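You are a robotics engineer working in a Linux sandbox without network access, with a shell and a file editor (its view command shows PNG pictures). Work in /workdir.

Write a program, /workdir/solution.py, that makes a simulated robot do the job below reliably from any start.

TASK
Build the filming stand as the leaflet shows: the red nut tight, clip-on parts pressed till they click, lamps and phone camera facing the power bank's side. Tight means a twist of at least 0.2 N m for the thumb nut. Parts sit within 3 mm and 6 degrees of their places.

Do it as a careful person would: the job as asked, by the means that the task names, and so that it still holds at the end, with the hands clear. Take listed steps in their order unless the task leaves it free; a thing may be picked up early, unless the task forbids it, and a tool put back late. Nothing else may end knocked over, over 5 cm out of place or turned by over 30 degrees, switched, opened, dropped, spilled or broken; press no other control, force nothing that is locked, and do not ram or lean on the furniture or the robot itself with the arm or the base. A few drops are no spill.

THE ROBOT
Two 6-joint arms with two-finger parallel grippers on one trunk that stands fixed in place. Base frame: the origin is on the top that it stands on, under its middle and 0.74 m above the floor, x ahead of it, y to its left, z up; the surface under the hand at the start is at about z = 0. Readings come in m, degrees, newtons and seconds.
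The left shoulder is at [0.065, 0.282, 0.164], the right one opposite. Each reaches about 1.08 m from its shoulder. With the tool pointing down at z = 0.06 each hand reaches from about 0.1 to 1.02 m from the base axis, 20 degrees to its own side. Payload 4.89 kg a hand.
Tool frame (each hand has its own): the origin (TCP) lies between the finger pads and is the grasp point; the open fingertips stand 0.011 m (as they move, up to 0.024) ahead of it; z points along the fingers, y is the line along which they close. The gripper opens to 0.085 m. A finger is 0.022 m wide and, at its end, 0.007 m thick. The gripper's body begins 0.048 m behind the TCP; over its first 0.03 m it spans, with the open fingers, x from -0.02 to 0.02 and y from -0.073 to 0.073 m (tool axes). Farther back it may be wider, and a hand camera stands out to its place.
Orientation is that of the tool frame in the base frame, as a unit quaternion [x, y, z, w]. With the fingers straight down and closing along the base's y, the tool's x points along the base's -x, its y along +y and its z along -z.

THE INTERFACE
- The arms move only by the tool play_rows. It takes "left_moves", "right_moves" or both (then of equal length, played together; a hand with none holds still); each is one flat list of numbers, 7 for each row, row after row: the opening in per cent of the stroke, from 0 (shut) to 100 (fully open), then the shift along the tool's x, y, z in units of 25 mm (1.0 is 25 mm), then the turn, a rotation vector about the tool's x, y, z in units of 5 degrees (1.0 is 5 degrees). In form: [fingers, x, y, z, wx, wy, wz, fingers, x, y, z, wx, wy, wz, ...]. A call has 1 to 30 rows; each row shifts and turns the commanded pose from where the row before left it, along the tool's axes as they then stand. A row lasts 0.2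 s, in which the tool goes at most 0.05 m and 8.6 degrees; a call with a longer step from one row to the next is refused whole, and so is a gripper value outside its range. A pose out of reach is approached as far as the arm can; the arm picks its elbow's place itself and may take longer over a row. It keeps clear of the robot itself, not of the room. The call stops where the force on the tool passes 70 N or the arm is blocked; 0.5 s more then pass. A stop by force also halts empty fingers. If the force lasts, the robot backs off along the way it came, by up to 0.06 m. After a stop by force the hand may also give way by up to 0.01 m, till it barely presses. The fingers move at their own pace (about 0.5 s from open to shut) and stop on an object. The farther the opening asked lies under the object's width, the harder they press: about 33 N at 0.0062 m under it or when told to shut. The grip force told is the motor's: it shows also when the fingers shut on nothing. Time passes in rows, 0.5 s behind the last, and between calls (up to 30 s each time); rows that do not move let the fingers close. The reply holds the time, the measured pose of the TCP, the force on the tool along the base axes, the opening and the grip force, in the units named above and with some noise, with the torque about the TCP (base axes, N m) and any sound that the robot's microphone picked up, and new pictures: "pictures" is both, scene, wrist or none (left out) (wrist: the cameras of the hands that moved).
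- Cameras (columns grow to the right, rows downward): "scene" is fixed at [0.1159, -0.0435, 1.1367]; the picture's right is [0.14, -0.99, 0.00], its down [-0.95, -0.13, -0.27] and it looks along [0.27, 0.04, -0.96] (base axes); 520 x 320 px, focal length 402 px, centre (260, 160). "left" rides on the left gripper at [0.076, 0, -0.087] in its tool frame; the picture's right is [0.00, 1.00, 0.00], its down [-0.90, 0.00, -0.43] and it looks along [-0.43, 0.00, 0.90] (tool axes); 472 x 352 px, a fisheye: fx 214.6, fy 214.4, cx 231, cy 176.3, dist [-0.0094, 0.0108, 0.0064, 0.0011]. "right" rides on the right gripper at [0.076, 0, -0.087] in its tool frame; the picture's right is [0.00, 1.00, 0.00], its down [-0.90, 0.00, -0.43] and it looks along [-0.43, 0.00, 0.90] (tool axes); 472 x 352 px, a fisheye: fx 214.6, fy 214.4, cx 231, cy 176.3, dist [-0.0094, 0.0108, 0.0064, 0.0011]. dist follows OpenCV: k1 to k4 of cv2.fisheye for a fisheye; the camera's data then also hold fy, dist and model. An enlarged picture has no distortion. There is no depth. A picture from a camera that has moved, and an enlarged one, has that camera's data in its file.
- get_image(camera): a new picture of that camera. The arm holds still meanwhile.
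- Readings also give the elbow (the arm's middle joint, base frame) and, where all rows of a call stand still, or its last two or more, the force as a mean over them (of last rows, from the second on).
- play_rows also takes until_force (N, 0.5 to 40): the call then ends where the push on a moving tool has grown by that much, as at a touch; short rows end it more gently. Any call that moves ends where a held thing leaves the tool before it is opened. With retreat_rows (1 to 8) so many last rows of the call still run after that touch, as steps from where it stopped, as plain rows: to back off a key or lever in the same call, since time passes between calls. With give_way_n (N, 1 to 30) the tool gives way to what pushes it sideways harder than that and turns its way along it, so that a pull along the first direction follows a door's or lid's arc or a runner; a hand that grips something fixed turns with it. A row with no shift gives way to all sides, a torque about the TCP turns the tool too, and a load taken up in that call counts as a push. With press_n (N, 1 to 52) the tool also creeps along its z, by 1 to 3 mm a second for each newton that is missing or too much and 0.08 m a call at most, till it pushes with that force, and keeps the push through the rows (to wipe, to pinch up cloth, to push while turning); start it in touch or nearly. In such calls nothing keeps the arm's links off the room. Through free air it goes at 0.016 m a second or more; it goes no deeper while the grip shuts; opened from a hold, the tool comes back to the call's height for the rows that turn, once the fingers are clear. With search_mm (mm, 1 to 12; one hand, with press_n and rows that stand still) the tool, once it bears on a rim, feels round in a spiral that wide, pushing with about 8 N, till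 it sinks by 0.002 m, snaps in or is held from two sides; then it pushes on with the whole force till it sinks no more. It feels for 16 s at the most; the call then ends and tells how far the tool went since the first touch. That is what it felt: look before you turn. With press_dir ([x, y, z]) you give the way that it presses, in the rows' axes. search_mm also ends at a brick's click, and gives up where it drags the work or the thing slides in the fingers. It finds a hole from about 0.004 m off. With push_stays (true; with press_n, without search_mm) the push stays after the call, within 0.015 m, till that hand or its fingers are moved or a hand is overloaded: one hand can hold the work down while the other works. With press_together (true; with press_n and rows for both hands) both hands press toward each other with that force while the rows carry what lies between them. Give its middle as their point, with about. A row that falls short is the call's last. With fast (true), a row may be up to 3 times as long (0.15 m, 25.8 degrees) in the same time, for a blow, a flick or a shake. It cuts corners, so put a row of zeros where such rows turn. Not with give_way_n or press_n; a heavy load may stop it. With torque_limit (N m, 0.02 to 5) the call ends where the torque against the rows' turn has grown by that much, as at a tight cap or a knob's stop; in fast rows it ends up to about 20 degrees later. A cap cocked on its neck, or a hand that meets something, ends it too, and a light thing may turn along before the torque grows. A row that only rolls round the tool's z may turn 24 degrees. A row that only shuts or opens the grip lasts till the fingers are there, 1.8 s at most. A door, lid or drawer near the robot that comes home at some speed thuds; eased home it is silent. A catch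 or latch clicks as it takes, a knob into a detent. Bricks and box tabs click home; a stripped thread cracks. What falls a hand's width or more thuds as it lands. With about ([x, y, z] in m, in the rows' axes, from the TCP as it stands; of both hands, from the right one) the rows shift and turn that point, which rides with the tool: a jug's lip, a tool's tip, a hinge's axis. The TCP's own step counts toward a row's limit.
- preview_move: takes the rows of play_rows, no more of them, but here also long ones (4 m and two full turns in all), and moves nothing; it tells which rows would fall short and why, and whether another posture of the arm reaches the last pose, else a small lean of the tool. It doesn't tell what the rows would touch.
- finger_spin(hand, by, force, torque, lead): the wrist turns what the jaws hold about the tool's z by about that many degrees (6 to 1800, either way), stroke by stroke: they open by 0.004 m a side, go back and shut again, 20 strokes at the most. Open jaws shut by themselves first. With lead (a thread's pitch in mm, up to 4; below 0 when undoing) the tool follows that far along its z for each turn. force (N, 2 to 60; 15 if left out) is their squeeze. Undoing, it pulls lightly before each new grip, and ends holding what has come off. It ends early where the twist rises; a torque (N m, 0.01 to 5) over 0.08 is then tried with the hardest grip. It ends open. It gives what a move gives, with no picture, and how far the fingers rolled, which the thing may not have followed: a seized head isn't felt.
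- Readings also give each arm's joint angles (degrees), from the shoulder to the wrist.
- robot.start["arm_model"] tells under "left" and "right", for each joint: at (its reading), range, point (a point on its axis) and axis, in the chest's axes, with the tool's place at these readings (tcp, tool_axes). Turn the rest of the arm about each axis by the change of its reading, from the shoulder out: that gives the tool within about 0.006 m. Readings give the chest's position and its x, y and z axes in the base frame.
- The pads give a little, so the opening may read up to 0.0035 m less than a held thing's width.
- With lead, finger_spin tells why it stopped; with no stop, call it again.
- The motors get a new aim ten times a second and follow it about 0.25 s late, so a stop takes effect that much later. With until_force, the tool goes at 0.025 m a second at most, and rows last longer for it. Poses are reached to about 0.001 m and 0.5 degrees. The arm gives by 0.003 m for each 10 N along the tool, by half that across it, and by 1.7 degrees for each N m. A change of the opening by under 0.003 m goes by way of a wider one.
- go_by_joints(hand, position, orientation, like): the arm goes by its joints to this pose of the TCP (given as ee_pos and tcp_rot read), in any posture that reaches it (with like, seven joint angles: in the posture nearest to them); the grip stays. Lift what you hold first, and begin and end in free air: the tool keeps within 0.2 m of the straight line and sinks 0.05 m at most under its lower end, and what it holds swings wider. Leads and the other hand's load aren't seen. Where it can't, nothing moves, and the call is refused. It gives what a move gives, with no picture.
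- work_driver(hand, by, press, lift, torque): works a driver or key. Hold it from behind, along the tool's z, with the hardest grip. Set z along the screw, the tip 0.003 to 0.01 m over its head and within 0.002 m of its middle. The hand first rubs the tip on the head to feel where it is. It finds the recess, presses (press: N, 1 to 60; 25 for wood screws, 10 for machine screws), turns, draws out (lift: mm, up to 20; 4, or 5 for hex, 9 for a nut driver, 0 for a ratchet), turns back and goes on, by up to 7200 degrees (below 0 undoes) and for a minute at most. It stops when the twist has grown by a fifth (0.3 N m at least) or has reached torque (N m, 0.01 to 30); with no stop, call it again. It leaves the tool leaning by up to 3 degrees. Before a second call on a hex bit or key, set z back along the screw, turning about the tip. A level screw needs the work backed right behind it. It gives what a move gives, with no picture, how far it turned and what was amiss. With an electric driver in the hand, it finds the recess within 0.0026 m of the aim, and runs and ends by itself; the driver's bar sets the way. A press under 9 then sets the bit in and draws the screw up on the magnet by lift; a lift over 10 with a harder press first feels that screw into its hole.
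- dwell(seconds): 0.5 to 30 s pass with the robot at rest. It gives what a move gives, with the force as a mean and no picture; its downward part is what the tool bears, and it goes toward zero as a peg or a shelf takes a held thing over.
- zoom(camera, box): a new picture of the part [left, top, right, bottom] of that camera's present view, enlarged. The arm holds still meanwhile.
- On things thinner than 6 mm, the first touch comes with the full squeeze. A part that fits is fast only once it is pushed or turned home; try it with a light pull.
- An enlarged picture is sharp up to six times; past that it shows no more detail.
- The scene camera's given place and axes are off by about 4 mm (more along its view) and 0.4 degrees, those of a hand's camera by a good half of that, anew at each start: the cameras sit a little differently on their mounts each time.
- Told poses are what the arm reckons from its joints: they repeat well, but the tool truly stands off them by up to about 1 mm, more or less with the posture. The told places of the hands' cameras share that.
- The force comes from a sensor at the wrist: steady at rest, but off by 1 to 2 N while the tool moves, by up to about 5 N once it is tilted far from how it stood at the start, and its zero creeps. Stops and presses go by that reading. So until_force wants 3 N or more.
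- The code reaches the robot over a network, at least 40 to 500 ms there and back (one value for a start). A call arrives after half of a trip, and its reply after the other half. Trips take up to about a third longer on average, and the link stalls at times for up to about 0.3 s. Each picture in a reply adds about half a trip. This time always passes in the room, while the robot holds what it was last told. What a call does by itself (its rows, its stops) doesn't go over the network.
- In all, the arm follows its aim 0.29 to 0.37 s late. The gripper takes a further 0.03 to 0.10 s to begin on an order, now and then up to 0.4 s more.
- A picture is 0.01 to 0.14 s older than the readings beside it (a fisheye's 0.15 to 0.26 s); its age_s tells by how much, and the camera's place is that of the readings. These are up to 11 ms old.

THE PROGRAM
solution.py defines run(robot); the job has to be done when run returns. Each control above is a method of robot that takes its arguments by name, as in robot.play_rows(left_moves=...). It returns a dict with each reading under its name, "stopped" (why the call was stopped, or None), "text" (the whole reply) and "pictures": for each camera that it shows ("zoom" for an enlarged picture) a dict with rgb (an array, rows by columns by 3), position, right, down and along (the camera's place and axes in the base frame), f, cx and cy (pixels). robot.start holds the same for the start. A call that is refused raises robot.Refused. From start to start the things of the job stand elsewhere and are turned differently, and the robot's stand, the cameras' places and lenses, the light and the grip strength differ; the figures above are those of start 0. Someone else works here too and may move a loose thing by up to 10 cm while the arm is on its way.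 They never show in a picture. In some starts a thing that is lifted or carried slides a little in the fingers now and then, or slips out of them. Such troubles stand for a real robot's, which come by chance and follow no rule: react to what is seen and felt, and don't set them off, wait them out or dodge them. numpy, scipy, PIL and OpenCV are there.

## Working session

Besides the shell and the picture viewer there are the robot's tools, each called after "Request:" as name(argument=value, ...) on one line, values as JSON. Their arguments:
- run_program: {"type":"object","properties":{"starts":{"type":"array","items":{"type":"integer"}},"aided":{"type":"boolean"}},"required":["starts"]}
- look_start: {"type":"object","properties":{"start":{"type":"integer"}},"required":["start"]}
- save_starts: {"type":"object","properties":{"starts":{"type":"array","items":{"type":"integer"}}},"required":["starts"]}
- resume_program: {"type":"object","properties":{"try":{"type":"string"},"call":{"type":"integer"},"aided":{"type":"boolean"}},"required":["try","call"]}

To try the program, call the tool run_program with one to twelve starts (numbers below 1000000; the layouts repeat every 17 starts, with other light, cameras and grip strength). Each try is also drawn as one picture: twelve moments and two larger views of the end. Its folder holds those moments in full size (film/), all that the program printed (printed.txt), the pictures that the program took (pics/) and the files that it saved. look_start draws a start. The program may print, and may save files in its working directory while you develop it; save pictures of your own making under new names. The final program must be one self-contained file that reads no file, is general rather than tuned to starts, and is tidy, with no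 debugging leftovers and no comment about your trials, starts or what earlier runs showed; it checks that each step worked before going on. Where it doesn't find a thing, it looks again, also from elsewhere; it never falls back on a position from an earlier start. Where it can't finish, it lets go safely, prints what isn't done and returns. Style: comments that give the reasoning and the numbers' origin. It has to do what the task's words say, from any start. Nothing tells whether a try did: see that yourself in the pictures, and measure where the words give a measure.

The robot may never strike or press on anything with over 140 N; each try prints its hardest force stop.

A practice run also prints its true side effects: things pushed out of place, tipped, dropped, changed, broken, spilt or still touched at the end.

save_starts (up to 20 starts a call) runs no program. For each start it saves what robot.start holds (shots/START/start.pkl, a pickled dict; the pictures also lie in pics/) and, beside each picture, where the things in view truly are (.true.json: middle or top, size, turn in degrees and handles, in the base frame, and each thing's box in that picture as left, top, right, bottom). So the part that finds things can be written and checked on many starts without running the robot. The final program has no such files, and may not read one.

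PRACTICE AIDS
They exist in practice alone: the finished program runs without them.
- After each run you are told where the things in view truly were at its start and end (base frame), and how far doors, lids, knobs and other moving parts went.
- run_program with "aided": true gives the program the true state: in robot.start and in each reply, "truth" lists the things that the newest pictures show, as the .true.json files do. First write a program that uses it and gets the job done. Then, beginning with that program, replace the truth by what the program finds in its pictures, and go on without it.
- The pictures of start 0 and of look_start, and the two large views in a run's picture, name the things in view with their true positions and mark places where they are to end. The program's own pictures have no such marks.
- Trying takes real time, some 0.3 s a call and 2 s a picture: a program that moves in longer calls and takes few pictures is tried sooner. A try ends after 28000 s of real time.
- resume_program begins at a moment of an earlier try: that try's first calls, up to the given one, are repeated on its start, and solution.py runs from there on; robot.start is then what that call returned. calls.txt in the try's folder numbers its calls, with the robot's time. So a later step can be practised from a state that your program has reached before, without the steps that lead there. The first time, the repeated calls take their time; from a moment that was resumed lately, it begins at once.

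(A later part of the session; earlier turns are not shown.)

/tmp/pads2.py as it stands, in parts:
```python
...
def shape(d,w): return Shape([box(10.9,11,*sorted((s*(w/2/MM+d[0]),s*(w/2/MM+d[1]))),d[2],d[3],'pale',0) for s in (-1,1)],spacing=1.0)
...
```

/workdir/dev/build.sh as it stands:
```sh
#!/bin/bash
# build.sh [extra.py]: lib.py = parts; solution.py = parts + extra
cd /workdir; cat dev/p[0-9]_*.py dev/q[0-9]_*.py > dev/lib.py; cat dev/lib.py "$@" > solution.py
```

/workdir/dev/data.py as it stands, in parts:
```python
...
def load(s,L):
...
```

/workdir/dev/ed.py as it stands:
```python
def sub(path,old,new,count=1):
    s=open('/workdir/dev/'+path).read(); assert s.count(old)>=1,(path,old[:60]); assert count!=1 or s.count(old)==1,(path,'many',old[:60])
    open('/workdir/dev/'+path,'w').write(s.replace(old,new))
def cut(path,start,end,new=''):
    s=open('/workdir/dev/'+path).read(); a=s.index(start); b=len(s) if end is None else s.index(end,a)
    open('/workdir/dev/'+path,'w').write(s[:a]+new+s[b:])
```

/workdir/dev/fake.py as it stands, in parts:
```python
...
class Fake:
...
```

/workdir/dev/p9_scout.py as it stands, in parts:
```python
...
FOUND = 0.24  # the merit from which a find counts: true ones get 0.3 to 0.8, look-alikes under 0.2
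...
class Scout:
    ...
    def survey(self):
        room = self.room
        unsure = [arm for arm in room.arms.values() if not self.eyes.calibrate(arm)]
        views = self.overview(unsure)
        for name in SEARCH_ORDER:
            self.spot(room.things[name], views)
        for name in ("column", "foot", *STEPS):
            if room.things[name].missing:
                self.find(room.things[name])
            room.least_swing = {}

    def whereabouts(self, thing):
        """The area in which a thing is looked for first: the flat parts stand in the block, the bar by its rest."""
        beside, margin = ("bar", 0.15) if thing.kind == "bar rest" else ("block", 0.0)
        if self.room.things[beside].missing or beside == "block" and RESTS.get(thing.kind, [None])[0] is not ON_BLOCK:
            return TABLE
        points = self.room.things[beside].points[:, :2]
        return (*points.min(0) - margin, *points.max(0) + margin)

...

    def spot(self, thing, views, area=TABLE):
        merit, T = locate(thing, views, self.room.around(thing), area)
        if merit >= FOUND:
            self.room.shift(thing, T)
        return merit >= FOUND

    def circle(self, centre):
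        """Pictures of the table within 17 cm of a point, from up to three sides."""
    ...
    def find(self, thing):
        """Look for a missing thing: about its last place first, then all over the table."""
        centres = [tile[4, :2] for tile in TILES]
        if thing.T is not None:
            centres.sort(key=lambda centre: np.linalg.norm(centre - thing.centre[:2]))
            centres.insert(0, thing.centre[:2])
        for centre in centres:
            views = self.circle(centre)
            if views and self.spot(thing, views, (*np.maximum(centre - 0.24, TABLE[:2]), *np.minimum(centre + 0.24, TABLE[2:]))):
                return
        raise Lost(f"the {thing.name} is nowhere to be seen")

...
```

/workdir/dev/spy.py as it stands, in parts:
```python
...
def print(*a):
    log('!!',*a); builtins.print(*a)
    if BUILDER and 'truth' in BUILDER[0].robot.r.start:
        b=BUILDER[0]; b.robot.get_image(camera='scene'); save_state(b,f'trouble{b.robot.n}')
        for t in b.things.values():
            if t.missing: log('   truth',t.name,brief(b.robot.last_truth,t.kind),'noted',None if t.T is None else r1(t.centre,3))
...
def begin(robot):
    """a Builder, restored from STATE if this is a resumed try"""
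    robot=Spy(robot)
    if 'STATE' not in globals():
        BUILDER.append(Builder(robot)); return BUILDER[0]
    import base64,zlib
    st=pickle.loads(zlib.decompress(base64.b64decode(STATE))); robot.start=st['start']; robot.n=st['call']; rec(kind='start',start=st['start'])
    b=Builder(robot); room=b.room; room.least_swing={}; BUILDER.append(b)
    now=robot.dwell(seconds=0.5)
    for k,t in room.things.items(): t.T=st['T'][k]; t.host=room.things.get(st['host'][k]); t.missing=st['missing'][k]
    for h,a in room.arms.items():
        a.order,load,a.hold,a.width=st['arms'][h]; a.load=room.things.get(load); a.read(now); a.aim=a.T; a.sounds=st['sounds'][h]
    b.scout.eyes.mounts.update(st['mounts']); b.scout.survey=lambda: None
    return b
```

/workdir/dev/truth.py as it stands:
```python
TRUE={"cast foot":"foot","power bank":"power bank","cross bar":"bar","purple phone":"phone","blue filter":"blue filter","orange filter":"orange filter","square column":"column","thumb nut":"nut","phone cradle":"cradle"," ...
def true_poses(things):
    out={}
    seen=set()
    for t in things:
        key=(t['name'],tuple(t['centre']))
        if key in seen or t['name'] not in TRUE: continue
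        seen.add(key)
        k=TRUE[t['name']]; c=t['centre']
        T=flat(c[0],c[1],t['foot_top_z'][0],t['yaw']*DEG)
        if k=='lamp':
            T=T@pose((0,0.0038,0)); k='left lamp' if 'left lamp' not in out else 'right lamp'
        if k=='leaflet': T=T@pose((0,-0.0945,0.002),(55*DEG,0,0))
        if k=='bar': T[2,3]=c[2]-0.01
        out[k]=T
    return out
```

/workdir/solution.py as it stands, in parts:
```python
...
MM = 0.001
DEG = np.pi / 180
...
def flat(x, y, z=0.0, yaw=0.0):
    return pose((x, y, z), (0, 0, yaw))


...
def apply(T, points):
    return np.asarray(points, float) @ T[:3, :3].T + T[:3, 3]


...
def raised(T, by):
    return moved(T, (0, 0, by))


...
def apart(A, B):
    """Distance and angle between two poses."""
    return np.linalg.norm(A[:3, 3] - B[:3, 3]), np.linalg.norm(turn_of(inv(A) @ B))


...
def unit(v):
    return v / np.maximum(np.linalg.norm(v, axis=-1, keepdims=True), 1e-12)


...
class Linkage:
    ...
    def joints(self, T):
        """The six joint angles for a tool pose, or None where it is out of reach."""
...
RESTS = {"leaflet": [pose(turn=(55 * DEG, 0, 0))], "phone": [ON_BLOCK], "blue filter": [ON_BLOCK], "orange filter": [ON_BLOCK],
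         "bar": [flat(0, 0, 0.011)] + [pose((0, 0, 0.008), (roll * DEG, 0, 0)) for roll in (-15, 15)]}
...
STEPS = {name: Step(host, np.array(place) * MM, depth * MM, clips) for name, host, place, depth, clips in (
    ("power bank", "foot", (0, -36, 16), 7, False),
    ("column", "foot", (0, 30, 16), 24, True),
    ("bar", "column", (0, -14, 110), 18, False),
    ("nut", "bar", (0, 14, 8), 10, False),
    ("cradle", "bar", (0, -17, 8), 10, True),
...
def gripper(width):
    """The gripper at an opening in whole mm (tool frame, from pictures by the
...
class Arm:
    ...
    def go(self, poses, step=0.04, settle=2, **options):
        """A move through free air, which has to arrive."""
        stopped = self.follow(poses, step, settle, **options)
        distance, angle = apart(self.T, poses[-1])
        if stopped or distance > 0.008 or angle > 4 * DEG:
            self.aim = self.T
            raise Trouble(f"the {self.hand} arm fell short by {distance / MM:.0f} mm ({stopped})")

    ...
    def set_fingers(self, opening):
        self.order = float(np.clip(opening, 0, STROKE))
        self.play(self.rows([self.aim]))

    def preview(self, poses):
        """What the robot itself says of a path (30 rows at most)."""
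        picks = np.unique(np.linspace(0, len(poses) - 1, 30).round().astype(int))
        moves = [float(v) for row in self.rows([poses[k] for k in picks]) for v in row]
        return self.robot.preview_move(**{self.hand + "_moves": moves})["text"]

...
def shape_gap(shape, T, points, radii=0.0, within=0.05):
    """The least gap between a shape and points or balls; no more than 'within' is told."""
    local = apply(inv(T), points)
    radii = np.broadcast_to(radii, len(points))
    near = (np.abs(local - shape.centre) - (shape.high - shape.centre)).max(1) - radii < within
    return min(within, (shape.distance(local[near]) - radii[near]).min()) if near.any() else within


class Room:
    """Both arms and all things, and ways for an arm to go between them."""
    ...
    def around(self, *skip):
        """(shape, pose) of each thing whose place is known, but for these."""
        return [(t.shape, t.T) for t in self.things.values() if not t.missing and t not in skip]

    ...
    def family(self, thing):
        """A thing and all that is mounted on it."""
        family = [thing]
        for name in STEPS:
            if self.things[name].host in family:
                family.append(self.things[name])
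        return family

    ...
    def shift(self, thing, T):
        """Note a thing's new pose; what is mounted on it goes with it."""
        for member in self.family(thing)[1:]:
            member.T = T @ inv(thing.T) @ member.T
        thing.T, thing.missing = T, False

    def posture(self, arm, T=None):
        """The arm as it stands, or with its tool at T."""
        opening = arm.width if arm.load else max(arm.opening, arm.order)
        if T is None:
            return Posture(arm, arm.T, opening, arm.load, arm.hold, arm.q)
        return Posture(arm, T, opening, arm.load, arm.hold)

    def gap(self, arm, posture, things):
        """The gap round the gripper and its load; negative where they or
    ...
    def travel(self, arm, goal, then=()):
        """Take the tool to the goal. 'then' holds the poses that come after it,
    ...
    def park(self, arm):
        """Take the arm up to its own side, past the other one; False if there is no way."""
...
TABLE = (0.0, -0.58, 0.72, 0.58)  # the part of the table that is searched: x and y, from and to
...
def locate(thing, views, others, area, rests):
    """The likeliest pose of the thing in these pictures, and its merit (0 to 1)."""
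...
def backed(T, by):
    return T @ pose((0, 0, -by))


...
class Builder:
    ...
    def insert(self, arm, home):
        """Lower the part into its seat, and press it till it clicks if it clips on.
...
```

```bash
cd /workdir; cat > /tmp/e.py <<'EOF'
import sys; sys.path.insert(0,'/workdir/dev')
from ed import *
sub('p9_scout.py','''    def spot(self, thing, views, area=TABLE):
        merit, T = locate(thing, views, self.room.around(thing), area)
        if merit >= FOUND:
            self.room.shift(thing, T)
        return merit >= FOUND
''','''    def spot(self, thing, views, area, fallen=False):
        """Search an area of these pictures for a thing that stands as it did at first or, if it may have fallen, anyhow."""
        whole, others = self.room.whole(thing), self.room.around(*self.room.family(thing))
        ways = [RESTS.get(thing.kind, [np.eye(4)])] + [None] * fallen
        _, merit, T = max((locate(whole, views, others, area, rests) for rests in ways), key=lambda find: find[0])
        if thing.shape.round.all() and abs(T[2, 2]) < 0.9:  # A round part that lies is gripped along its y, so that is set level.
            T = T @ flat(0, 0, 0, np.arctan2(T[2, 1], T[2, 0]))
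        if merit >= FOUND:
            self.room.shift(thing, T)
        return merit >= FOUND
''')
sub('p9_scout.py','self.spot(room.things[name], views)','self.spot(room.things[name], views, self.whereabouts(room.things[name]))')
sub('p9_scout.py','''(*np.maximum(centre - 0.24, TABLE[:2]), *np.minimum(centre + 0.24, TABLE[2:]))):''','''area, fallen=thing.name in STEPS):''')
sub('p9_scout.py','''            views = self.circle(centre)
''','''            views = self.circle(centre)
            area = (*np.maximum(centre - 0.24, TABLE[:2]), *np.minimum(centre + 0.24, TABLE[2:]))
''')
EOF
python3 /tmp/e.py
cat > dev/x_hands.py <<'EOF'


def hands_gap(TA,wA,TB,wB):
    return min(shape_gap(gripper(wA)[0],TA,apply(TB,gripper(wB)[1]),within=0.2),shape_gap(gripper(wB)[0],TB,apply(TA,gripper(wA)[1]),within=0.2))
def aim(at,z,x):
    z=unit(np.array(z,float)); x=unit(np.array(x,float)-z*(z@x)); T=np.eye(4); T[:3,:3]=np.array([x,np.cross(z,x),z]).T; T[:3,3]=at; return T
def run(robot):
    room=Room(robot); L,R=room.arms['left'],room.arms['right']
    print({k:v for k,v in robot.start['arm_model']['left'].items() if k=='range'})
    P=np.array([0.42,0,0.36])
    cases=[('right angle',aim(P,(0,-1,-1),(0,-1,1)),46,[(aim(P+(d,0,0),(0,1,-1),x),15) for d in (0,0.03,0.06) for x in ((0,1,1),(-1,0,0))]),
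           ('facing',aim(P,(0,-1,0),(0,0,1)),27,[(aim(P+(d,-0.03,0),(0,1,0),x),39) for d in (0,0.03) for x in ((0,0,1),(-1,0,0))])]
    for name,TA,wA,Bs in cases:
        L.set_fingers(wA*MM); R.go([raised(R.T,0.001)])
        room.travel(L,TA); print(name,'left there',apart(L.T,TA),np.round(L.q/DEG))
        for TB,wB in Bs:
            R.set_fingers(wB*MM)
            try: room.travel(R,backed(TB,0.13))
            except Trouble as e: print(e); continue
            ds=np.linspace(0.12,-0.025,30); text=R.preview([backed(TB,d) for d in ds])
            print(np.round(TB[:3,3]-P,3),np.round(TB[:3,0],1),text[:420].replace('\n',' '))
            print('    gaps',[round(hands_gap(L.T,wA,backed(TB,d),wB)/MM) for d in ds])
        robot.get_image(camera='scene')
        room.park(R)
EOF
dev/build.sh dev/x_hands.py; export OMP_NUM_THREADS=1 OPENBLAS_NUM_THREADS=1; timeout 200 python3 -c "
import sys; sys.path.insert(0,'dev')
import solution as S, fake
r=fake.Fake(0,S); r.get_image=lambda **k:0
S.run(r)" 2>&1 | head -c 5000
```

```text
Traceback (most recent call last):
  File "<string>", line 5, in <module>
    S.run(r)
    ~~~~~^^^
  File "/workdir/solution.py", line 2154, in run
    room.travel(L,TA); print(name,'left there',apart(L.T,TA),np.round(L.q/DEG))
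    ~~~~~~~~~~~^^^^^^
  File "/workdir/solution.py", line 1183, in travel
    raise NoWay(f"the {arm.hand} arm finds no clear way to {np.round(goal[:3, 3], 2)}")
solution.NoWay: the left arm finds no clear way to [0.42 0.   0.36]
{'range': [[-170.0, 170.0], [-95.0, 112.0], [0.0, 0.0], [2.0, 164.0], [-66.0, 273.0], [-170.0, 170.0], [-175.0, 175.0]]}
right angle left there (np.float64(2.0902681198569456e-16), np.float64(5.96374378853026e-16)) [ 17.  -9. 110. 118.  47. 113.]
the right arm finds no clear way to [ 0.42 -0.09  0.45]
the right arm finds no clear way to [ 0.42 -0.09  0.45]
the right arm finds no clear way to [ 0.45 -0.09  0.45]
the right arm finds no clear way to [ 0.45 -0.09  0.45]
the right arm finds no clear way to [ 0.48 -0.09  0.45]
the right arm finds no clear way to [ 0.48 -0.09  0.45]
```

```bash
cd /workdir; export OMP_NUM_THREADS=1 OPENBLAS_NUM_THREADS=1; cat > /tmp/t.py <<'EOF'
import sys; sys.path.insert(0,'/workdir/dev'); sys.path.insert(0,'/workdir')
import solution as S, fake
from solution import *
r=fake.Fake(0,S); room=Room(r); L,R=room.arms['left'],room.arms['right']
print(room.least_swing.values())
for x0 in (0.3,0.42,0.55):
  P=np.array([x0,0,0.3])
  for z in ((0,1,-1),(0,1,0),(1,1,0),(-1,1,0),(1,0,0),(0,1,1),(-1,0,-1),(1,1,1)):
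    q=R.linkage.joints(aim(P,z,(0.01,0.02,1))); print(x0,z,None if q is None else (np.round(q/DEG),round(room.gap(R,room.posture(R,aim(P,z,(0.01,0.02,1))),[]),3)))
EOF
timeout 100 python3 /tmp/t.py | head -c 3000; cat /tmp/det1.txt | head -c 2000; grep -c . /tmp/dr.txt; grep '\*\*\*' /tmp/dr.txt
```

```text
dict_values([np.float64(-0.06806784082777885), np.float64(0.06632251157578453)])
0.3 (0, 1, -1) (array([ 23., -20., 129., 131.,  49., 122.]), 0.05)
0.3 (0, 1, 0) None
0.3 (1, 1, 0) None
0.3 (-1, 1, 0) (array([ 15.,  15., 101.,  26.,  30.,   1.]), 0.05)
0.3 (1, 0, 0) None
0.3 (0, 1, 1) None
0.3 (-1, 0, -1) (array([32., 14., 81., 56., 68., 26.]), 0.05)
0.3 (1, 1, 1) None
0.42 (0, 1, -1) (array([ 17.,  -6., 117., 128.,  47., 114.]), 0.05)
0.42 (0, 1, 0) None
0.42 (1, 1, 0) None
0.42 (-1, 1, 0) (array([12., 29., 82., 20., 33.,  1.]), 0.05)
0.42 (1, 0, 0) None
0.42 (0, 1, 1) None
0.42 (-1, 0, -1) (array([27., 28., 63., 49., 71., 21.]), 0.05)
0.42 (1, 1, 1) None
0.55 (0, 1, -1) (array([ 13.,   9., 101., 123.,  46., 109.]), 0.05)
0.55 (0, 1, 0) None
0.55 (1, 1, 0) None
0.55 (-1, 1, 0) (array([10., 46., 53.,  9., 35.,  1.]), -1.0)
0.55 (1, 0, 0) None
0.55 (0, 1, 1) None
0.55 (-1, 0, -1) (array([23., 48., 28., 34., 74., 18.]), -1.0)
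0.55 (1, 1, 1) None
2 L2 70s  | low [(0.45, 'blue filter', 0.37), (0.48, 'leaflet', 0.31)]
4 L4 48s  | low [(0.37, 'phone', 0.43), (0.4, 'power bank', 1.27)]
5 L5 50s bar rest 0.18 r0.08 0mm -0d | low [(0.37, 'phone', 0.54), (0.43, 'blue filter', 0.5)]
8 L8 44s bar rest 0.20 r0.09 1mm -0d; column 0.26 r0.16 10mm -2d | low [(0.35, 'leaflet', 0.37), (0.42, 'power bank', 1.26)]
11 L11 50s  | low [(0.37, 'block', 1.18), (0.41, 'bar', 1.12)]
12 L12 52s  | low [(0.28, 'column', 0.16), (0.41, 'block', 1.52)]
40
64 cradle 0.30 r0.22 7mm lean 17/180 z39 11s ***
65 windshield 0.62 r0.85 11mm lean 180/0 z25 8s ***
68 bar 0.72 r1.56 11mm lean 159/21 z24 10s ***
68 cradle 0.86 r1.62 201mm lean 0/0 z16 9s ***
68 microphone 0.32 r0.18 295mm lean 0/0 z55 8s ***
68 left lamp 0.61 r0.76 80mm lean 90/0 z17 9s ***
68 right lamp 0.62 r1.09 21mm lean 0/0 z33 10s ***
68 windshield 0.83 r1.30 10mm lean 0/0 z20 8s ***
68 phone 0.37 r0.46 8mm lean 53/38 z43 10s ***
```

```bash
cd /workdir; cat > /tmp/e.py <<'EOF'
import sys; sys.path.insert(0,'/workdir/dev')
from ed import *
sub('x_hands.py',"    print({k:v for k,v in robot.start['arm_model']['left'].items() if k=='range'})\n","    room.least_swing={}\n")
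sub('x_hands.py',"aim(P,(0,-1,0),(0,0,1)),27,[(aim(P+(d,-0.03,0),(0,1,0),x),39) for d in (0,0.03) for x in ((0,0,1),(-1,0,0))])]","aim(P,(0,-1,0),(1,0,1)),27,[(aim(P+(d,-0.03,0),(0,1,0),x),39) for d in (0,0.03) for x in ((1,0,1),(-1,0,1))])]")
EOF
python3 /tmp/e.py; dev/build.sh dev/x_hands.py; export OMP_NUM_THREADS=1 OPENBLAS_NUM_THREADS=1; timeout 200 python3 -c "
import sys; sys.path.insert(0,'dev')
import solution as S, fake, pickle
r=fake.Fake(0,S); r.get_image=lambda **k:0
print(pickle.load(open('dev/layouts.pkl','rb'))[0]['column'][:3,3])
S.run(r)" 2>&1 | head -c 5000
```

```text
Traceback (most recent call last):
  File "<string>", line 6, in <module>
    S.run(r)
    ~~~~~^^^
  File "/workdir/solution.py", line 2154, in run
    room.travel(L,TA); print(name,'left there',apart(L.T,TA),np.round(L.q/DEG))
    ~~~~~~~~~~~^^^^^^
  File "/workdir/solution.py", line 1183, in travel
    raise NoWay(f"the {arm.hand} arm finds no clear way to {np.round(goal[:3, 3], 2)}")
solution.NoWay: the left arm finds no clear way to [0.42 0.   0.36]
[0.295 0.258 0.   ]
right angle left there (np.float64(2.0902681198569456e-16), np.float64(5.96374378853026e-16)) [ 17.  -9. 110. 118.  47. 113.]
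[0. 0. 0.] [0.  0.7 0.7] every row is in reach
    gaps [71, 71, 68, 63, 58, 53, 49, 44, 39, 35, 31, 27, 23, 19, 15, 12, 9, 6, 2, 2, 2, 2, 2, 2, 1, -3, -7, -6, -7, -5]
[0. 0. 0.] [-1.  0.  0.] every row is in reach
    gaps [56, 53, 50, 46, 42, 38, 35, 32, 30, 28, 27, 25, 21, 17, 15, 12, 10, 10, 10, 10, 10, 8, 3, 0, 0, 0, 0, -3, -7, -7]
[0.03 0.   0.  ] [0.  0.7 0.7] every row is in reach
    gaps [71, 71, 68, 63, 58, 53, 49, 44, 39, 35, 31, 26, 21, 16, 12, 7, 5, 1, 1, 1, 1, 1, 1, 1, 1, 1, 1, -4, -4, -4]
[0.03 0.   0.  ] [-1.  0.  0.] every row is in reach
    gaps [56, 53, 50, 46, 42, 38, 35, 32, 30, 28, 27, 24, 20, 16, 11, 6, 1, 0, -4, -5, -5, -5, -5, -5, -5, -7, -7, -7, -7, -7]
[0.06 0.   0.  ] [0.  0.7 0.7] every row is in reach
    gaps [76, 74, 69, 64, 59, 55, 50, 46, 41, 36, 31, 26, 21, 16, 12, 7, 5, 5, 4, 2, 2, 2, 2, 2, 1, 0, -5, -7, -6, -6]
[0.06 0.   0.  ] [-1.  0.  0.] every row is in reach
    gaps [65, 62, 60, 56, 53, 50, 48, 46, 41, 36, 31, 26, 21, 16, 11, 7, 4, 4, 0, -1, -1, -1, -1, -1, -1, -4, -6, -6, -7, -6]
```

```bash
cd /workdir; export OMP_NUM_THREADS=1 OPENBLAS_NUM_THREADS=1; cat > /tmp/t.py <<'EOF'
import sys; sys.path.insert(0,'/workdir/dev'); sys.path.insert(0,'/workdir')
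import solution as S, fake
from solution import *
r=fake.Fake(0,S); room=Room(r); L,R=room.arms['left'],room.arms['right']; room.least_swing={}
print(np.round(R.linkage.limits/DEG).tolist(), R.linkage.tool,R.linkage.wrist,R.linkage.offset)
R.linkage.limits=R.linkage.limits*0+(-9,9)
for x0,y0,z0 in ((0.3,0,.3),(0.42,0,.3),(0.55,0,.3),(0.42,0,.15),(0.42,0.2,.3),(0.42,0,.45)):
  P=np.array([x0,y0,z0])
  for z in ((0,1,0),(1,1,0),(-.5,1,0),(0,1,-.4),(0,1,.4)):
    T=aim(P,z,(0.01,0.02,1)); q=R.linkage.joints(T); print(P,z,None if q is None else (np.round(q/DEG).tolist(),round(room.gap(R,room.posture(R,T),[]),3),round(room.posture(R,T).own_gap,3)))
EOF
timeout 100 python3 /tmp/t.py | head -c 4000
```

```text
[[-170.0, 170.0], [-95.0, 112.0], [2.0, 164.0], [-66.0, 273.0], [-170.0, 170.0], [-175.0, 175.0]] 0.24206635999999998 0.09994502000000005 0.13397486
[0.3 0.  0.3] (0, 1, 0) None
[0.3 0.  0.3] (1, 1, 0) ([43.0, 15.0, 149.0, 253.0, 88.0, 180.0], 0.05, np.float64(0.065))
[0.3 0.  0.3] (-0.5, 1, 0) None
[0.3 0.  0.3] (0, 1, -0.4) ([13.0, -17.0, 143.0, 156.0, 25.0, 123.0], 0.05, np.float64(0.126))
[0.3 0.  0.3] (0, 1, 0.4) ([13.0, 32.0, 127.0, 309.0, 25.0, -122.0], 0.05, np.float64(0.115))
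[0.42 0.   0.3 ] (0, 1, 0) None
[0.42 0.   0.3 ] (1, 1, 0) ([27.0, 19.0, 139.0, 249.0, 72.0, 180.0], 0.05, np.float64(0.11))
[0.42 0.   0.3 ] (-0.5, 1, 0) ([8.0, 19.0, 96.0, 25.0, 18.0, 1.0], 0.05, np.float64(0.275))
[0.42 0.   0.3 ] (0, 1, -0.4) ([9.0, -2.0, 130.0, 149.0, 24.0, 115.0], 0.05, np.float64(0.194))
[0.42 0.   0.3 ] (0, 1, 0.4) ([9.0, 38.0, 108.0, 304.0, 24.0, -113.0], 0.05, np.float64(0.153))
[0.55 0.   0.3 ] (0, 1, 0) None
[0.55 0.   0.3 ] (1, 1, 0) ([19.0, 27.0, 124.0, 241.0, 64.0, 180.0], 0.05, np.float64(0.169))
[0.55 0.   0.3 ] (-0.5, 1, 0) ([7.0, 35.0, 72.0, 17.0, 20.0, 1.0], 0.05, np.float64(0.288))
[0.55 0.   0.3 ] (0, 1, -0.4) ([7.0, 12.0, 112.0, 141.0, 23.0, 109.0], 0.05, np.float64(0.256))
[0.55 0.   0.3 ] (0, 1, 0.4) ([7.0, 48.0, 84.0, 296.0, 23.0, -108.0], 0.05, np.float64(0.174))
[0.42 0.   0.15] (0, 1, 0) None
[0.42 0.   0.15] (1, 1, 0) ([27.0, 50.0, 136.0, 276.0, 72.0, 180.0], -1.0, np.float64(0.087))
[0.42 0.   0.15] (-0.5, 1, 0) ([8.0, 31.0, 105.0, 45.0, 18.0, 1.0], 0.05, np.float64(0.277))
[0.42 0.   0.15] (0, 1, -0.4) ([9.0, 20.0, 138.0, 180.0, 24.0, 115.0], 0.05, np.float64(0.158))
[0.42 0.   0.15] (0, 1, 0.4) ([9.0, 57.0, 105.0, 320.0, 24.0, -113.0], -1.0, np.float64(0.142))
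[0.42 0.2  0.3 ] (0, 1, 0) ([32.0, 37.0, 104.0, 231.0, 32.0, -179.0], 0.05, np.float64(0.219))
[0.42 0.2  0.3 ] (1, 1, 0) ([51.0, 34.0, 110.0, 234.0, 96.0, 180.0], 0.05, np.float64(0.202))
[0.42 0.2  0.3 ] (-0.5, 1, 0) None
[0.42 0.2  0.3 ] (0, 1, -0.4) ([33.0, 22.0, 108.0, 183.0, 39.0, 151.0], 0.05, np.float64(0.275))
[0.42 0.2  0.3 ] (0, 1, 0.4) ([33.0, 51.0, 90.0, 267.0, 39.0, -150.0], 0.05, np.float64(0.197))
[0.42 0.   0.45] (0, 1, 0) None
[0.42 0.   0.45] (1, 1, 0) ([27.0, -4.0, 131.0, 217.0, 72.0, 180.0], 0.05, np.float64(0.187))
[0.42 0.   0.45] (-0.5, 1, 0) ([8.0, 14.0, 80.0, 4.0, 18.0, 1.0], 0.05, np.float64(0.262))
[0.42 0.   0.45] (0, 1, -0.4) ([9.0, -12.0, 114.0, 124.0, 24.0, 115.0], 0.05, np.float64(0.25))
[0.42 0.   0.45] (0, 1, 0.4) ([9.0, 23.0, 104.0, 284.0, 24.0, -113.0], 0.05, np.float64(0.186))
```

```bash
cd /workdir; cat > /tmp/e.py <<'EOF'
import sys; sys.path.insert(0,'/workdir/dev')
from ed import *
sub('x_hands.py',"aim(P,(0,-1,0),(1,0,1)),27,[(aim(P+(d,-0.03,0),(0,1,0),x),39) for d in (0,0.03) for x in ((1,0,1),(-1,0,1))])]","aim(P,(-1,-1,0),(0,0,1)),27,[(aim(P+(-0.021,-0.021,-d),(1,1,0),x),39) for d in (0,0.03,0.06) for x in ((0,0,-1),(-1,1,0))])]")
sub('x_hands.py',"P=np.array([0.42,0,0.36])","P=np.array([0.40,0,0.38])")
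EOF
python3 /tmp/e.py; dev/build.sh dev/x_hands.py; export OMP_NUM_THREADS=1 OPENBLAS_NUM_THREADS=1; timeout 200 python3 -c "
import sys; sys.path.insert(0,'dev')
import solution as S, fake, pickle
r=fake.Fake(0,S); r.get_image=lambda **k:0
S.run(r)" 2>&1 | tail -n 14 | head -c 5000
```

```text
    gaps [71, 71, 68, 63, 58, 53, 49, 44, 39, 35, 31, 26, 21, 16, 12, 7, 5, 0, 0, 0, 0, 0, 0, 0, 0, 0, 0, -4, -4, -4]
[0.03 0.   0.  ] [-1.  0.  0.] every row is in reach
    gaps [56, 53, 50, 46, 42, 38, 35, 32, 30, 28, 27, 24, 20, 16, 11, 6, 1, 0, -4, -5, -5, -5, -5, -5, -5, -7, -7, -7, -7, -7]
[0.06 0.   0.  ] [0.  0.7 0.7] every row is in reach
    gaps [76, 74, 69, 64, 59, 55, 50, 46, 41, 36, 31, 26, 21, 16, 12, 7, 5, 5, 4, 3, 3, 3, 3, 3, 1, 0, -5, -7, -6, -6]
[0.06 0.   0.  ] [-1.  0.  0.] every row is in reach
    gaps [65, 62, 60, 56, 53, 50, 48, 46, 41, 36, 31, 26, 21, 16, 11, 7, 4, 4, 0, -1, -1, -1, -1, -1, -1, -4, -6, -6, -7, -6]
facing left there (np.float64(3.2542316919021894e-16), np.float64(3.6635691715651237e-16)) [12. 23. 78. 11. 33. -0.]
the right arm finds no clear way to [ 0.29 -0.11  0.38]
the right arm finds no clear way to [ 0.29 -0.11  0.38]
the right arm finds no clear way to [ 0.29 -0.11  0.35]
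the right arm finds no clear way to [ 0.29 -0.11  0.35]
the right arm finds no clear way to [ 0.29 -0.11  0.32]
the right arm finds no clear way to [ 0.29 -0.11  0.32]
```

```bash
cd /workdir; sed -i 's/P=np.array(\[0.40,0,0.38\])/P=np.array([0.44,0.08,0.38])/' dev/x_hands.py; dev/build.sh dev/x_hands.py; export OMP_NUM_THREADS=1 OPENBLAS_NUM_THREADS=1; timeout 200 python3 -c "
import sys; sys.path.insert(0,'dev')
import solution as S, fake, pickle
r=fake.Fake(0,S); r.get_image=lambda **k:0
S.run(r)" 2>&1 | cut -c1-140 | head -c 4000
```

```text
right angle left there (np.float64(3.06884301130794e-16), np.float64(2.7289398189622806e-16)) [  5. -13. 108. 100.  45.  97.]
[0. 0. 0.] [0.  0.7 0.7] every row is in reach
    gaps [71, 71, 68, 63, 58, 53, 49, 44, 39, 35, 31, 27, 23, 19, 15, 12, 9, 6, 2, 2, 2, 2, 2, 2, 1, -3, -7, -6, -7, -5]
[0. 0. 0.] [-1.  0.  0.] every row is in reach
    gaps [56, 53, 50, 46, 42, 38, 35, 32, 30, 28, 27, 25, 21, 17, 15, 12, 10, 10, 10, 10, 10, 8, 3, 0, 0, 0, 0, -3, -7, -7]
[0.03 0.   0.  ] [0.  0.7 0.7] every row is in reach
    gaps [71, 71, 68, 63, 58, 53, 49, 44, 39, 35, 31, 26, 21, 16, 12, 7, 5, 0, 0, 0, 0, 0, 0, 0, 0, 0, 0, -4, -4, -4]
[0.03 0.   0.  ] [-1.  0.  0.] every row is in reach
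    gaps [56, 53, 50, 46, 42, 38, 35, 32, 30, 28, 27, 24, 20, 16, 11, 6, 1, 0, -4, -5, -5, -5, -5, -5, -5, -7, -7, -7, -7, -7]
[0.06 0.   0.  ] [0.  0.7 0.7] every row is in reach
    gaps [76, 74, 69, 64, 59, 55, 50, 46, 41, 36, 31, 26, 21, 16, 12, 7, 5, 5, 4, 3, 3, 3, 3, 3, 1, 0, -5, -7, -6, -6]
[0.06 0.   0.  ] [-1.  0.  0.] every row is in reach
    gaps [65, 62, 60, 56, 53, 50, 48, 46, 41, 36, 31, 26, 21, 16, 11, 7, 4, 4, 0, -1, -1, -1, -1, -1, -1, -4, -6, -6, -7, -6]
facing left there (np.float64(6.938893903907228e-17), np.float64(3.027556458640994e-16)) [ 4. 24. 76. 10. 41.  0.]
[-0.021 -0.021  0.   ] [ 0.  0. -1.] every row is in reach
    gaps [103, 98, 93, 88, 83, 78, 73, 68, 63, 58, 53, 48, 43, 38, 33, 28, 23, 18, 13, 8, 3, -2, -2, -3, -3, -3, -3, -3, -3, -5]
[-0.021 -0.021  0.   ] [-0.7  0.7  0. ] every row is in reach
    gaps [103, 98, 93, 88, 83, 78, 74, 69, 64, 59, 54, 49, 44, 39, 34, 29, 25, 20, 16, 12, 9, 9, 9, 9, 9, 9, 9, 8, 6, 6]
[-0.021 -0.021 -0.03 ] [ 0.  0. -1.] every row is in reach
    gaps [103, 98, 93, 88, 83, 78, 73, 68, 63, 59, 54, 49, 44, 39, 34, 29, 24, 20, 15, 11, 9, 8, 8, 8, 8, 8, 8, 7, 4, 4]
[-0.021 -0.021 -0.03 ] [-0.7  0.7  0. ] every row is in reach
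    gaps [103, 98, 93, 88, 83, 78, 73, 68, 63, 58, 53, 48, 43, 38, 33, 28, 23, 18, 13, 8, 4, 2, 2, 2, 2, 2, 2, 2, 0, -2]
[-0.021 -0.021 -0.06 ] [ 0.  0. -1.] every row is in reach
    gaps [110, 105, 100, 96, 91, 87, 82, 78, 74, 69, 65, 61, 57, 54, 50, 47, 44, 42, 40, 39, 38, 38, 38, 38, 38, 37, 36, 34, 32, 30]
[-0.021 -0.021 -0.06 ] [-0.7  0.7  0. ] every row is in reach
    gaps [105, 100, 96, 91, 86, 81, 76, 72, 67, 62, 57, 53, 48, 44, 40, 36, 32, 29, 25, 22, 19, 17, 17, 17, 17, 17, 13, 9, 5, 1]
```

Request:
run_program(starts=[0])

```text
start 0: the program ran to its end; ended at 139 s after 79 calls; force stops 0; side effects: none; picture: runs/026_start0/film.png
truly, at the start (base frame, m): cast foot middle [0.326, 0.092, 0.02], turned -178.0 degrees; power bank middle [0.317, 0.432, 0.011], turned -46.0 degrees; cross bar middle [0.481, -0.046, 0.022], turned -95.0 degrees; purple phone middle [0.472, 0.379, 0.043], turned -93.0 degrees; blue filter middle [0.414, 0.425, 0.044], turned -93.0 degrees; orange filter middle [0.41, 0.343, 0.044], turned -93.0 degrees; square column middle [0.295, 0.258, 0.064], turned 81.0 degrees; thumb nut middle [0.235, -0.036, 0.006], turned 50.0 degrees; phone cradle middle [0.12, 0.237, 0.016], turned 71.0 degrees; video lamp middle [0.218, -0.382, 0.033], turned 37.0 degrees; video lamp middle [0.367, -0.06, 0.033], turned 48.0 degrees; microphone middle [0.355, -0.203, 0.038], turned 62.0 degrees; foam windshield middle [0.186, -0.279, 0.02], turned -81.0 degrees; leaflet middle [0.686, 0.161, 0.133], turned -92.0 degrees; slotted block middle [0.441, 0.345, 0.014], turned -93.0 degrees; bar rest middle [0.481, -0.046, 0.006], turned -95.0 degrees
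truly, at the end (base frame, m): cast foot middle [0.326, 0.092, 0.02], turned -178.0 degrees; power bank middle [0.317, 0.432, 0.011], turned -46.0 degrees; cross bar middle [0.481, -0.046, 0.022], turned -95.0 degrees; purple phone middle [0.472, 0.379, 0.043], turned -93.0 degrees; blue filter middle [0.414, 0.425, 0.044], turned -93.0 degrees; orange filter middle [0.41, 0.343, 0.044], turned -93.0 degrees; square column middle [0.295, 0.258, 0.064], turned 81.0 degrees; thumb nut middle [0.235, -0.036, 0.006], turned 50.0 degrees; phone cradle middle [0.12, 0.237, 0.016], turned 71.0 degrees; video lamp middle [0.218, -0.382, 0.033], turned 37.0 degrees; video lamp middle [0.367, -0.06, 0.033], turned 48.0 degrees; microphone middle [0.355, -0.203, 0.038], turned 62.0 degrees; foam windshield middle [0.186, -0.279, 0.02], turned -81.0 degrees; leaflet middle [0.686, 0.161, 0.133], turned -92.0 degrees; bar rest middle [0.481, -0.046, 0.006], turned -95.0 degrees
right angle left there (np.float64(0.0007141428428542627), np.float64(0.003136721179730648)) [  5. -13. 108. 101.  45.  97.]
[0. 0. 0.] [0.  0.7 0.7] every row is in reach
    gaps [71, 71, 68, 63, 58, 53, 49, 44, 39, 35, 31, 27, 23, 18, 14, 11, 8, 6, 1, 1, 1, 1, 1, 1, 1, -3, -6, -6, -7, -6]
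[0. 0. 0.] [-1.  0.  0.] every row is in reach
    gaps [56, 53, 50, 46, 42, 38, 35, 32, 30, 28, 27, 25, 21, 17, 15, 12, 10, 10, 10, 10, 10, 8, 3, -1, -1, -1, -1, -4, -7, -7]
[0.03 0.   0.  ] [0.  0.7 0.7] every row is in reach
    gaps [71, 71, 68, 63, 58, 53, 49, 44, 39, 35, 31, 26, 21, 16, 11, 7, 4, 0, 0, 0, 0, 0, 0, 0, 0, 0, 0, -4, -4, -4]
[0.03 0.   0.  ] [-1.  0.  0.] every row is in reach
    gaps [56, 53, 50, 46, 42, 38, 35, 32, 30, 28, 28, 24, 20, 15, 10, 5, 1, -1, -4, -5, -5, -5, -5, -5, -5, -7, -6, -7, -7, -7]
[0.06 0.   0.  ] [0.  0.7 0.7] every row is in reach
    gaps [77, 74, 69, 64, 59, 55, 50, 46, 41, 36, 31, 26, 21, 16, 11, 7, 5, 5, 5, 3, 3, 3, 3, 3, 1, 0, -5, -7, -5, -5]
[0.06 0.   0.  ] [-1.  0.  0.] every row is in reach
    gaps [66, 63, 60, 57, 54, 51, 49, 46, 41, 36, 31, 26, 21, 16, 11, 7, 5, 4, -1, -1, -1, -1, -1, -1, -1, -4, -5, -6, -7, -6]
facing left there (np.float64(0.0006708203932499293), np.float64(0.0031367211797303845)) [ 4. 24. 76. 10. 41. -0.]
[-0.021 -0.021  0.   ] [ 0.  0. -1.] every row is in reach
    gaps [103, 98, 93, 88, 83, 78, 73, 68, 63, 58, 53, 48, 43, 38, 33, 28, 23, 18, 13, 8, 3, -2, -2, -4, -4, -4, -4, -4, -4, -4]
[-0.021 -0.021  0.   ] [-0.7  0.7  0. ] every row is in reach
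    gaps [103, 98, 93, 88, 83, 78, 74, 69, 64, 59, 54, 49, 44, 39, 34, 29, 25, 20, 16, 12, 9, 9, 9, 9, 9, 9, 9, 8, 5, 5]
[-0.021 -0.021 -0.03 ] [ 0.  0. -1.] every row is in reach
    gaps [103, 98, 93, 88, 83, 78, 73, 68, 63, 59, 54, 49, 44, 39, 34, 29, 24, 20, 15, 11, 8, 8, 8, 8, 8, 8, 8, 7, 4, 4]
[-0.021 -0.021 -0.03 ] [-0.7  0.7  0. ] every row is in reach
    gaps [103, 98, 93, 88, 83, 78, 73, 68, 63, 58, 53, 48, 43, 38, 33, 28, 23, 18, 13, 8, 4, 2, 2, 2, 2, 2, 2, 2, 1, -2]
[-0.021 -0.021 -0.06 ] [ 0.  0. -1.] every row is in reach
    gaps [110, 105, 100, 96, 91, 87, 82, 78, 74, 69, 65, 61, 57, 54, 50, 47, 44, 42, 40, 39, 38, 38, 38, 38, 38, 37, 35, 34, 32, 30]
[-0.021 -0.021 -0.06 ] [-0.7  0.7  0. ] every row is in reach
    gaps [105, 100, 96, 91, 86, 81, 76, 71, 67, 62, 57, 53, 48, 44, 40, 36, 32, 28, 25, 22, 19, 17, 17, 17, 17, 17, 13, 9, 5, 1]
```

```bash
cd /workdir
for d in runs/024_start5*; do grep -B1 '^   truth \[' $d/log.txt | grep look | sed 's/  look[0-9]* //' ; done | sort | awk '{print}' | cut -c1-110 | python3 -c "
import sys,re,collections,numpy as np
D=collections.defaultdict(list)
for l in sys.stdin:
    m=re.match(r'(.*?): (\[.*?\]) (\[.*?\]) score (\S+) sup (\S+) seen (\S+)',l)
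    if m: D[m[1]].append((np.linalg.norm(eval(m[2])),np.linalg.norm(eval(m[3])),float(m[4]),float(m[5]),float(m[6])))
for k,v in D.items():
    v=np.array(v); print(k,len(v),'shift',np.round(np.sort(v[:,0])[[len(v)//2,-1]],1),'turn',np.round(v[:,1].max(),1),'score',np.sort(v[:,2])[[0,len(v)//2]],'sup',v[:,3].min(),'seen',v[:,4].min())
"; grep -n -A60 '== nut' runs/025_start71/log.txt | grep -n -i -E 'torque|truth|!!' | cut -c1-260 | head -c 3500
```

```text
bar 8 shift [0.7 1.4] turn 0.9 score [0.82 0.85] sup 0.68 seen 0.73
blue filter 7 shift [0.7 1. ] turn 0.5 score [0.89 0.95] sup 0.83 seen 0.56
column 8 shift [0.8 1.1] turn 0.4 score [0.78 0.82] sup 0.7 seen 0.7
cradle 7 shift [0.6 2.6] turn 2.6 score [0.76 0.84] sup 0.6 seen 0.39
left lamp 7 shift [0.6 1.9] turn 1.4 score [0.   0.85] sup 0.0 seen 0.0
microphone 7 shift [2.1 3.1] turn 0.8 score [0.7  0.74] sup 0.67 seen 0.86
nut 8 shift [1.2 1.6] turn 0.4 score [0.86 0.88] sup 0.85 seen 0.72
orange filter 7 shift [0.9 1.9] turn 0.9 score [0.82 0.93] sup 0.75 seen 0.58
phone 7 shift [3.3 5.7] turn 1.1 score [0.79 0.87] sup 0.49 seen 0.36
power bank 8 shift [1.4 2.1] turn 0.7 score [0.95 0.97] sup 0.87 seen 0.76
right lamp 7 shift [0.9 1.6] turn 1.5 score [0.75 0.87] sup 0.72 seen 0.82
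windshield 7 shift [2.7 3.1] turn 1.3 score [0.9  0.92] sup 0.88 seen 0.66
9:34-   #239 t414 l {'torque_limit': 0.08} p[199.6, -68.1, 169.6] F[1.1, -0.1, 0.0] M[-0.14, 0.17, 0.0] w26.0 stopped in row 18: the torque grew by the amount asked 
11:36-!! Trying again: the nut took a twist of 0.06 N m only.
24:49-!! Trying again: the nut and its place can't be made out.
25:50-   truth foot [([0.229, -0.072, 0.02], 83.0, 'tilt', 0, [0.0, 0.04])] noted [0.229, -0.071, 0.02]
36:61-!! Trying again: the nut and its place can't be made out.
37:62-   truth foot [([0.229, -0.072, 0.02], 83.0, 'tilt', 0, [0.0, 0.04])] noted [0.229, -0.072, 0.02]
48:73-!! Trying again: the nut and its place can't be made out.
49:74-   truth foot [([0.229, -0.072, 0.02], 83.0, 'tilt', 0, [0.0, 0.04])] noted [0.23, -0.072, 0.02]
60:85-!! Trying again: the nut and its place can't be made out.
61:86-   truth foot [([0.229, -0.072, 0.02], 83.0, 'tilt', 0, [0.0, 0.04])] noted [0.229, -0.072, 0.02]
```

```bash
cd /workdir; grep -A40 '== nut' runs/025_start71/log.txt | cut -c1-170 | head -n 38 | head -c 5000; cat /tmp/det1.txt | tail -n +7 | head -c 2000;  grep '\*\*\*' /tmp/dr.txt | tail -n +10; grep -n 'lean' dev/drops.py | cut -c1-300
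```

```text
== nut call 195 682s clicks 1
  look13 nut: [-0.7, -0.3, 0.0] [0.0, 0.0, 0.0] score 0.83 sup 0.83 seen 1.00 f1410
  picked nut left tilt 0 w26.9 F[0.5, 0.2, -0.9]
  look14 nut held: [0.1, -0.0, 0.0] [0.0, -0.0, -0.0] score 0.76 sup 0.74 seen 0.78 f1359
  look15 nut held: [-0.4, -0.0, 1.1] [-0.0, 2.8, -0.0] score 0.80 sup 0.81 seen 0.78 f1359
  look16 bar: [0.3, 0.4, 0.6] [1.8, -0.1, -0.7] score 0.75 sup 0.60 seen 0.66 f1011
   #225 t382 l {'until_force': 3.5} p[199.6, -68.0, 170.6] F[-0.7, 0.2, -0.7] M[-0.08, 0.21, 0.03] w26.9 stopped in row 18: touch 
  inserted: off [-0.4, -0.4, 7.0] [0.1, -0.0, 0.1]
   #239 t414 l {'torque_limit': 0.08} p[199.6, -68.1, 169.6] F[1.1, -0.1, 0.0] M[-0.14, 0.17, 0.0] w26.0 stopped in row 18: the torque grew by the amount asked 
   #271 t458 l {'until_force': 7} p[199.6, -68.2, 169.4] F[1.0, 0.6, 0.3] M[-0.06, 0.14, 0.01] w26.0 stopped in row 5: touch 
!! Trying again: the nut took a twist of 0.06 N m only.
  look17 nut: [-0.3, 0.1, -0.0] [0.0, 0.0, 0.0] score 0.83 sup 0.80 seen 1.00 f1395
   #288 t487 r  p[198.9, -68.7, 199.3] F[0.1, -0.3, -2.6] M[0.05, 0.05, 0.01] w26.9  ['pop']
  picked nut right tilt 0 w26.9 F[0.3, 0.0, -2.6]
  look18 nut held: [0.4, -0.0, 0.0] [-0.0, 0.0, 0.0] score 0.74 sup 0.73 seen 0.78 f1380
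  look19 nut held: [-0.4, -0.0, 1.6] [-0.0, 1.0, -0.0] score 0.84 sup 0.84 seen 0.79 f1380
  look20 bar: [0.3, -1.0, -0.1] [0.9, -0.1, 0.2] score 0.57 sup 0.12 seen 0.64 f987
  look21 nut held: [0.3, -0.0, 0.0] [0.0, 0.0, 0.0] score 0.76 sup 0.73 seen 0.78 f1364
  look22 nut held: [-0.9, -0.0, 1.9] [-0.0, 1.3, -0.0] score 0.84 sup 0.84 seen 0.80 f1364
  look23 bar: [-3.0, 4.1, -0.1] [0.1, -0.1, -0.1] score 0.14 sup 0.13 seen 0.67 f1012
  look24 nut held: [0.1, -0.0, 0.0] [0.0, 0.0, 0.0] score 0.76 sup 0.73 seen 0.78 f1364
  look25 nut held: [-1.3, 0.0, 2.0] [-0.0, -0.8, -0.0] score 0.82 sup 0.81 seen 0.80 f1364
  look26 bar: [4.5, -6.7, 0.2] [0.6, -0.1, 1.8] score 0.21 sup 0.23 seen 0.59 f1003
!! Trying again: the nut and its place can't be made out.
   truth foot [([0.229, -0.072, 0.02], 83.0, 'tilt', 0, [0.0, 0.04])] noted [0.229, -0.071, 0.02]
  spot foot 0.34 True [0.229, -0.072, 0.02] yaw 83 lean 0
  look27 nut held: [0.0, 0.0, 0.0] [-0.0, 0.0, 0.0] score 0.72 sup 0.69 seen 0.78 f1364
  look28 nut held: [-1.6, 0.0, 2.5] [0.0, -0.6, 0.0] score 0.82 sup 0.82 seen 0.80 f1364
  look29 bar: [-0.3, 4.0, -0.5] [0.5, 0.1, 2.9] score 0.12 sup 0.10 seen 0.57 f1041
  look30 nut held: [-0.0, 0.0, 0.0] [0.0, 0.0, -0.0] score 0.71 sup 0.68 seen 0.78 f1364
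  look31 nut held: [-1.8, 0.0, 2.6] [-0.0, -0.7, 0.0] score 0.82 sup 0.82 seen 0.80 f1364
  look32 bar: [-1.5, -8.0, 0.7] [-0.5, -0.1, -2.2] score 0.19 sup 0.13 seen 0.56 f1058
  look33 nut held: [-0.0, 0.0, 0.0] [-0.0, 0.0, -0.0] score 0.72 sup 0.69 seen 0.78 f1364
  look34 nut held: [-1.8, 0.1, 2.6] [-0.0, -0.6, 0.0] score 0.83 sup 0.83 seen 0.80 f1364
  look35 bar: [0.8, -7.7, 0.8] [-0.4, -0.4, -3.3] score 0.15 sup 0.12 seen 0.54 f1048
!! Trying again: the nut and its place can't be made out.
   truth foot [([0.229, -0.072, 0.02], 83.0, 'tilt', 0, [0.0, 0.04])] noted [0.229, -0.072, 0.02]
  spot foot 0.33 True [0.23, -0.072, 0.02] yaw 83 lean 0
17 L0 51s bar rest 0.23 r0.10 1mm -1d | low [(0.48, 'blue filter', 0.41), (0.5, 'block', 1.55)]
18 L1 47s  | low [(0.24, 'bar rest', 0.1), (0.32, 'blue filter', 0.38)]
19 L2 55s  | low [(0.49, 'column', 0.42), (0.49, 'microphone', 0.75)]
20 L3 48s  | low [(0.48, 'column', 0.51), (0.49, 'leaflet', 0.37)]
21 L4 40s bar 0.35 r1.03 6mm -0d | low [(0.42, 'leaflet', 0.37), (0.48, 'power bank', 1.46)]
22 L5 46s bar rest 0.11 r0.06 0mm -1d; orange filter 0.44 r0.52 5mm 6d | low [(0.43, 'microphone', 0.69), (0.45, 'bar', 1.49)]
23 L6 56s bar rest 0.23 r0.10 1mm -0d | low [(0.38, 'power bank', 1.17), (0.47, 'block', 1.7)]
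24 L7 58s bar rest 0.07 r0.04 294mm -1d | low [(0.36, 'column', 0.47), (0.38, 'leaflet', 0.28)]
25 L8 52s bar rest 0.14 r0.06 2mm 0d; orange filter 0.51 r0.59 6mm 1d; column 0.28 r0.21 10mm 1d | low [(0.32, 'phone', 0.43), (0.34, 'blue filter', 0.38)]
26 L9 59s block 0.49 r1.74 4mm 0d; bar rest 0.13 r0.07 285mm 5d; cradle 0.65 r1.41 4mm -1d; power bank 0.45 r0.59 5mm 0d | low [(0.38, 'right lamp', 0.8), (0.45, 'leaflet', 0.34)]
27 L10 55s bar rest 0.26 r0.11 308mm -7d | low [(0.53, 'block', 1.74), (0.56, 'column', 0.85)]
73 phone 0.71 r0.95 4mm lean 7/0 z44 10s ***
27:        d=np.linalg.norm(cen-t['centre'])/MM; a=lean_of(T)/DEG
30:        print(s,f"{th.name} {m:.2f} r{rt:.2f} {d:.0f}mm lean {a:.0f}/{t['tilt']} z{cen[2]/MM:.0f} {time.time()-t0:.0f}s",'***' if bad else '',flush=True)
```

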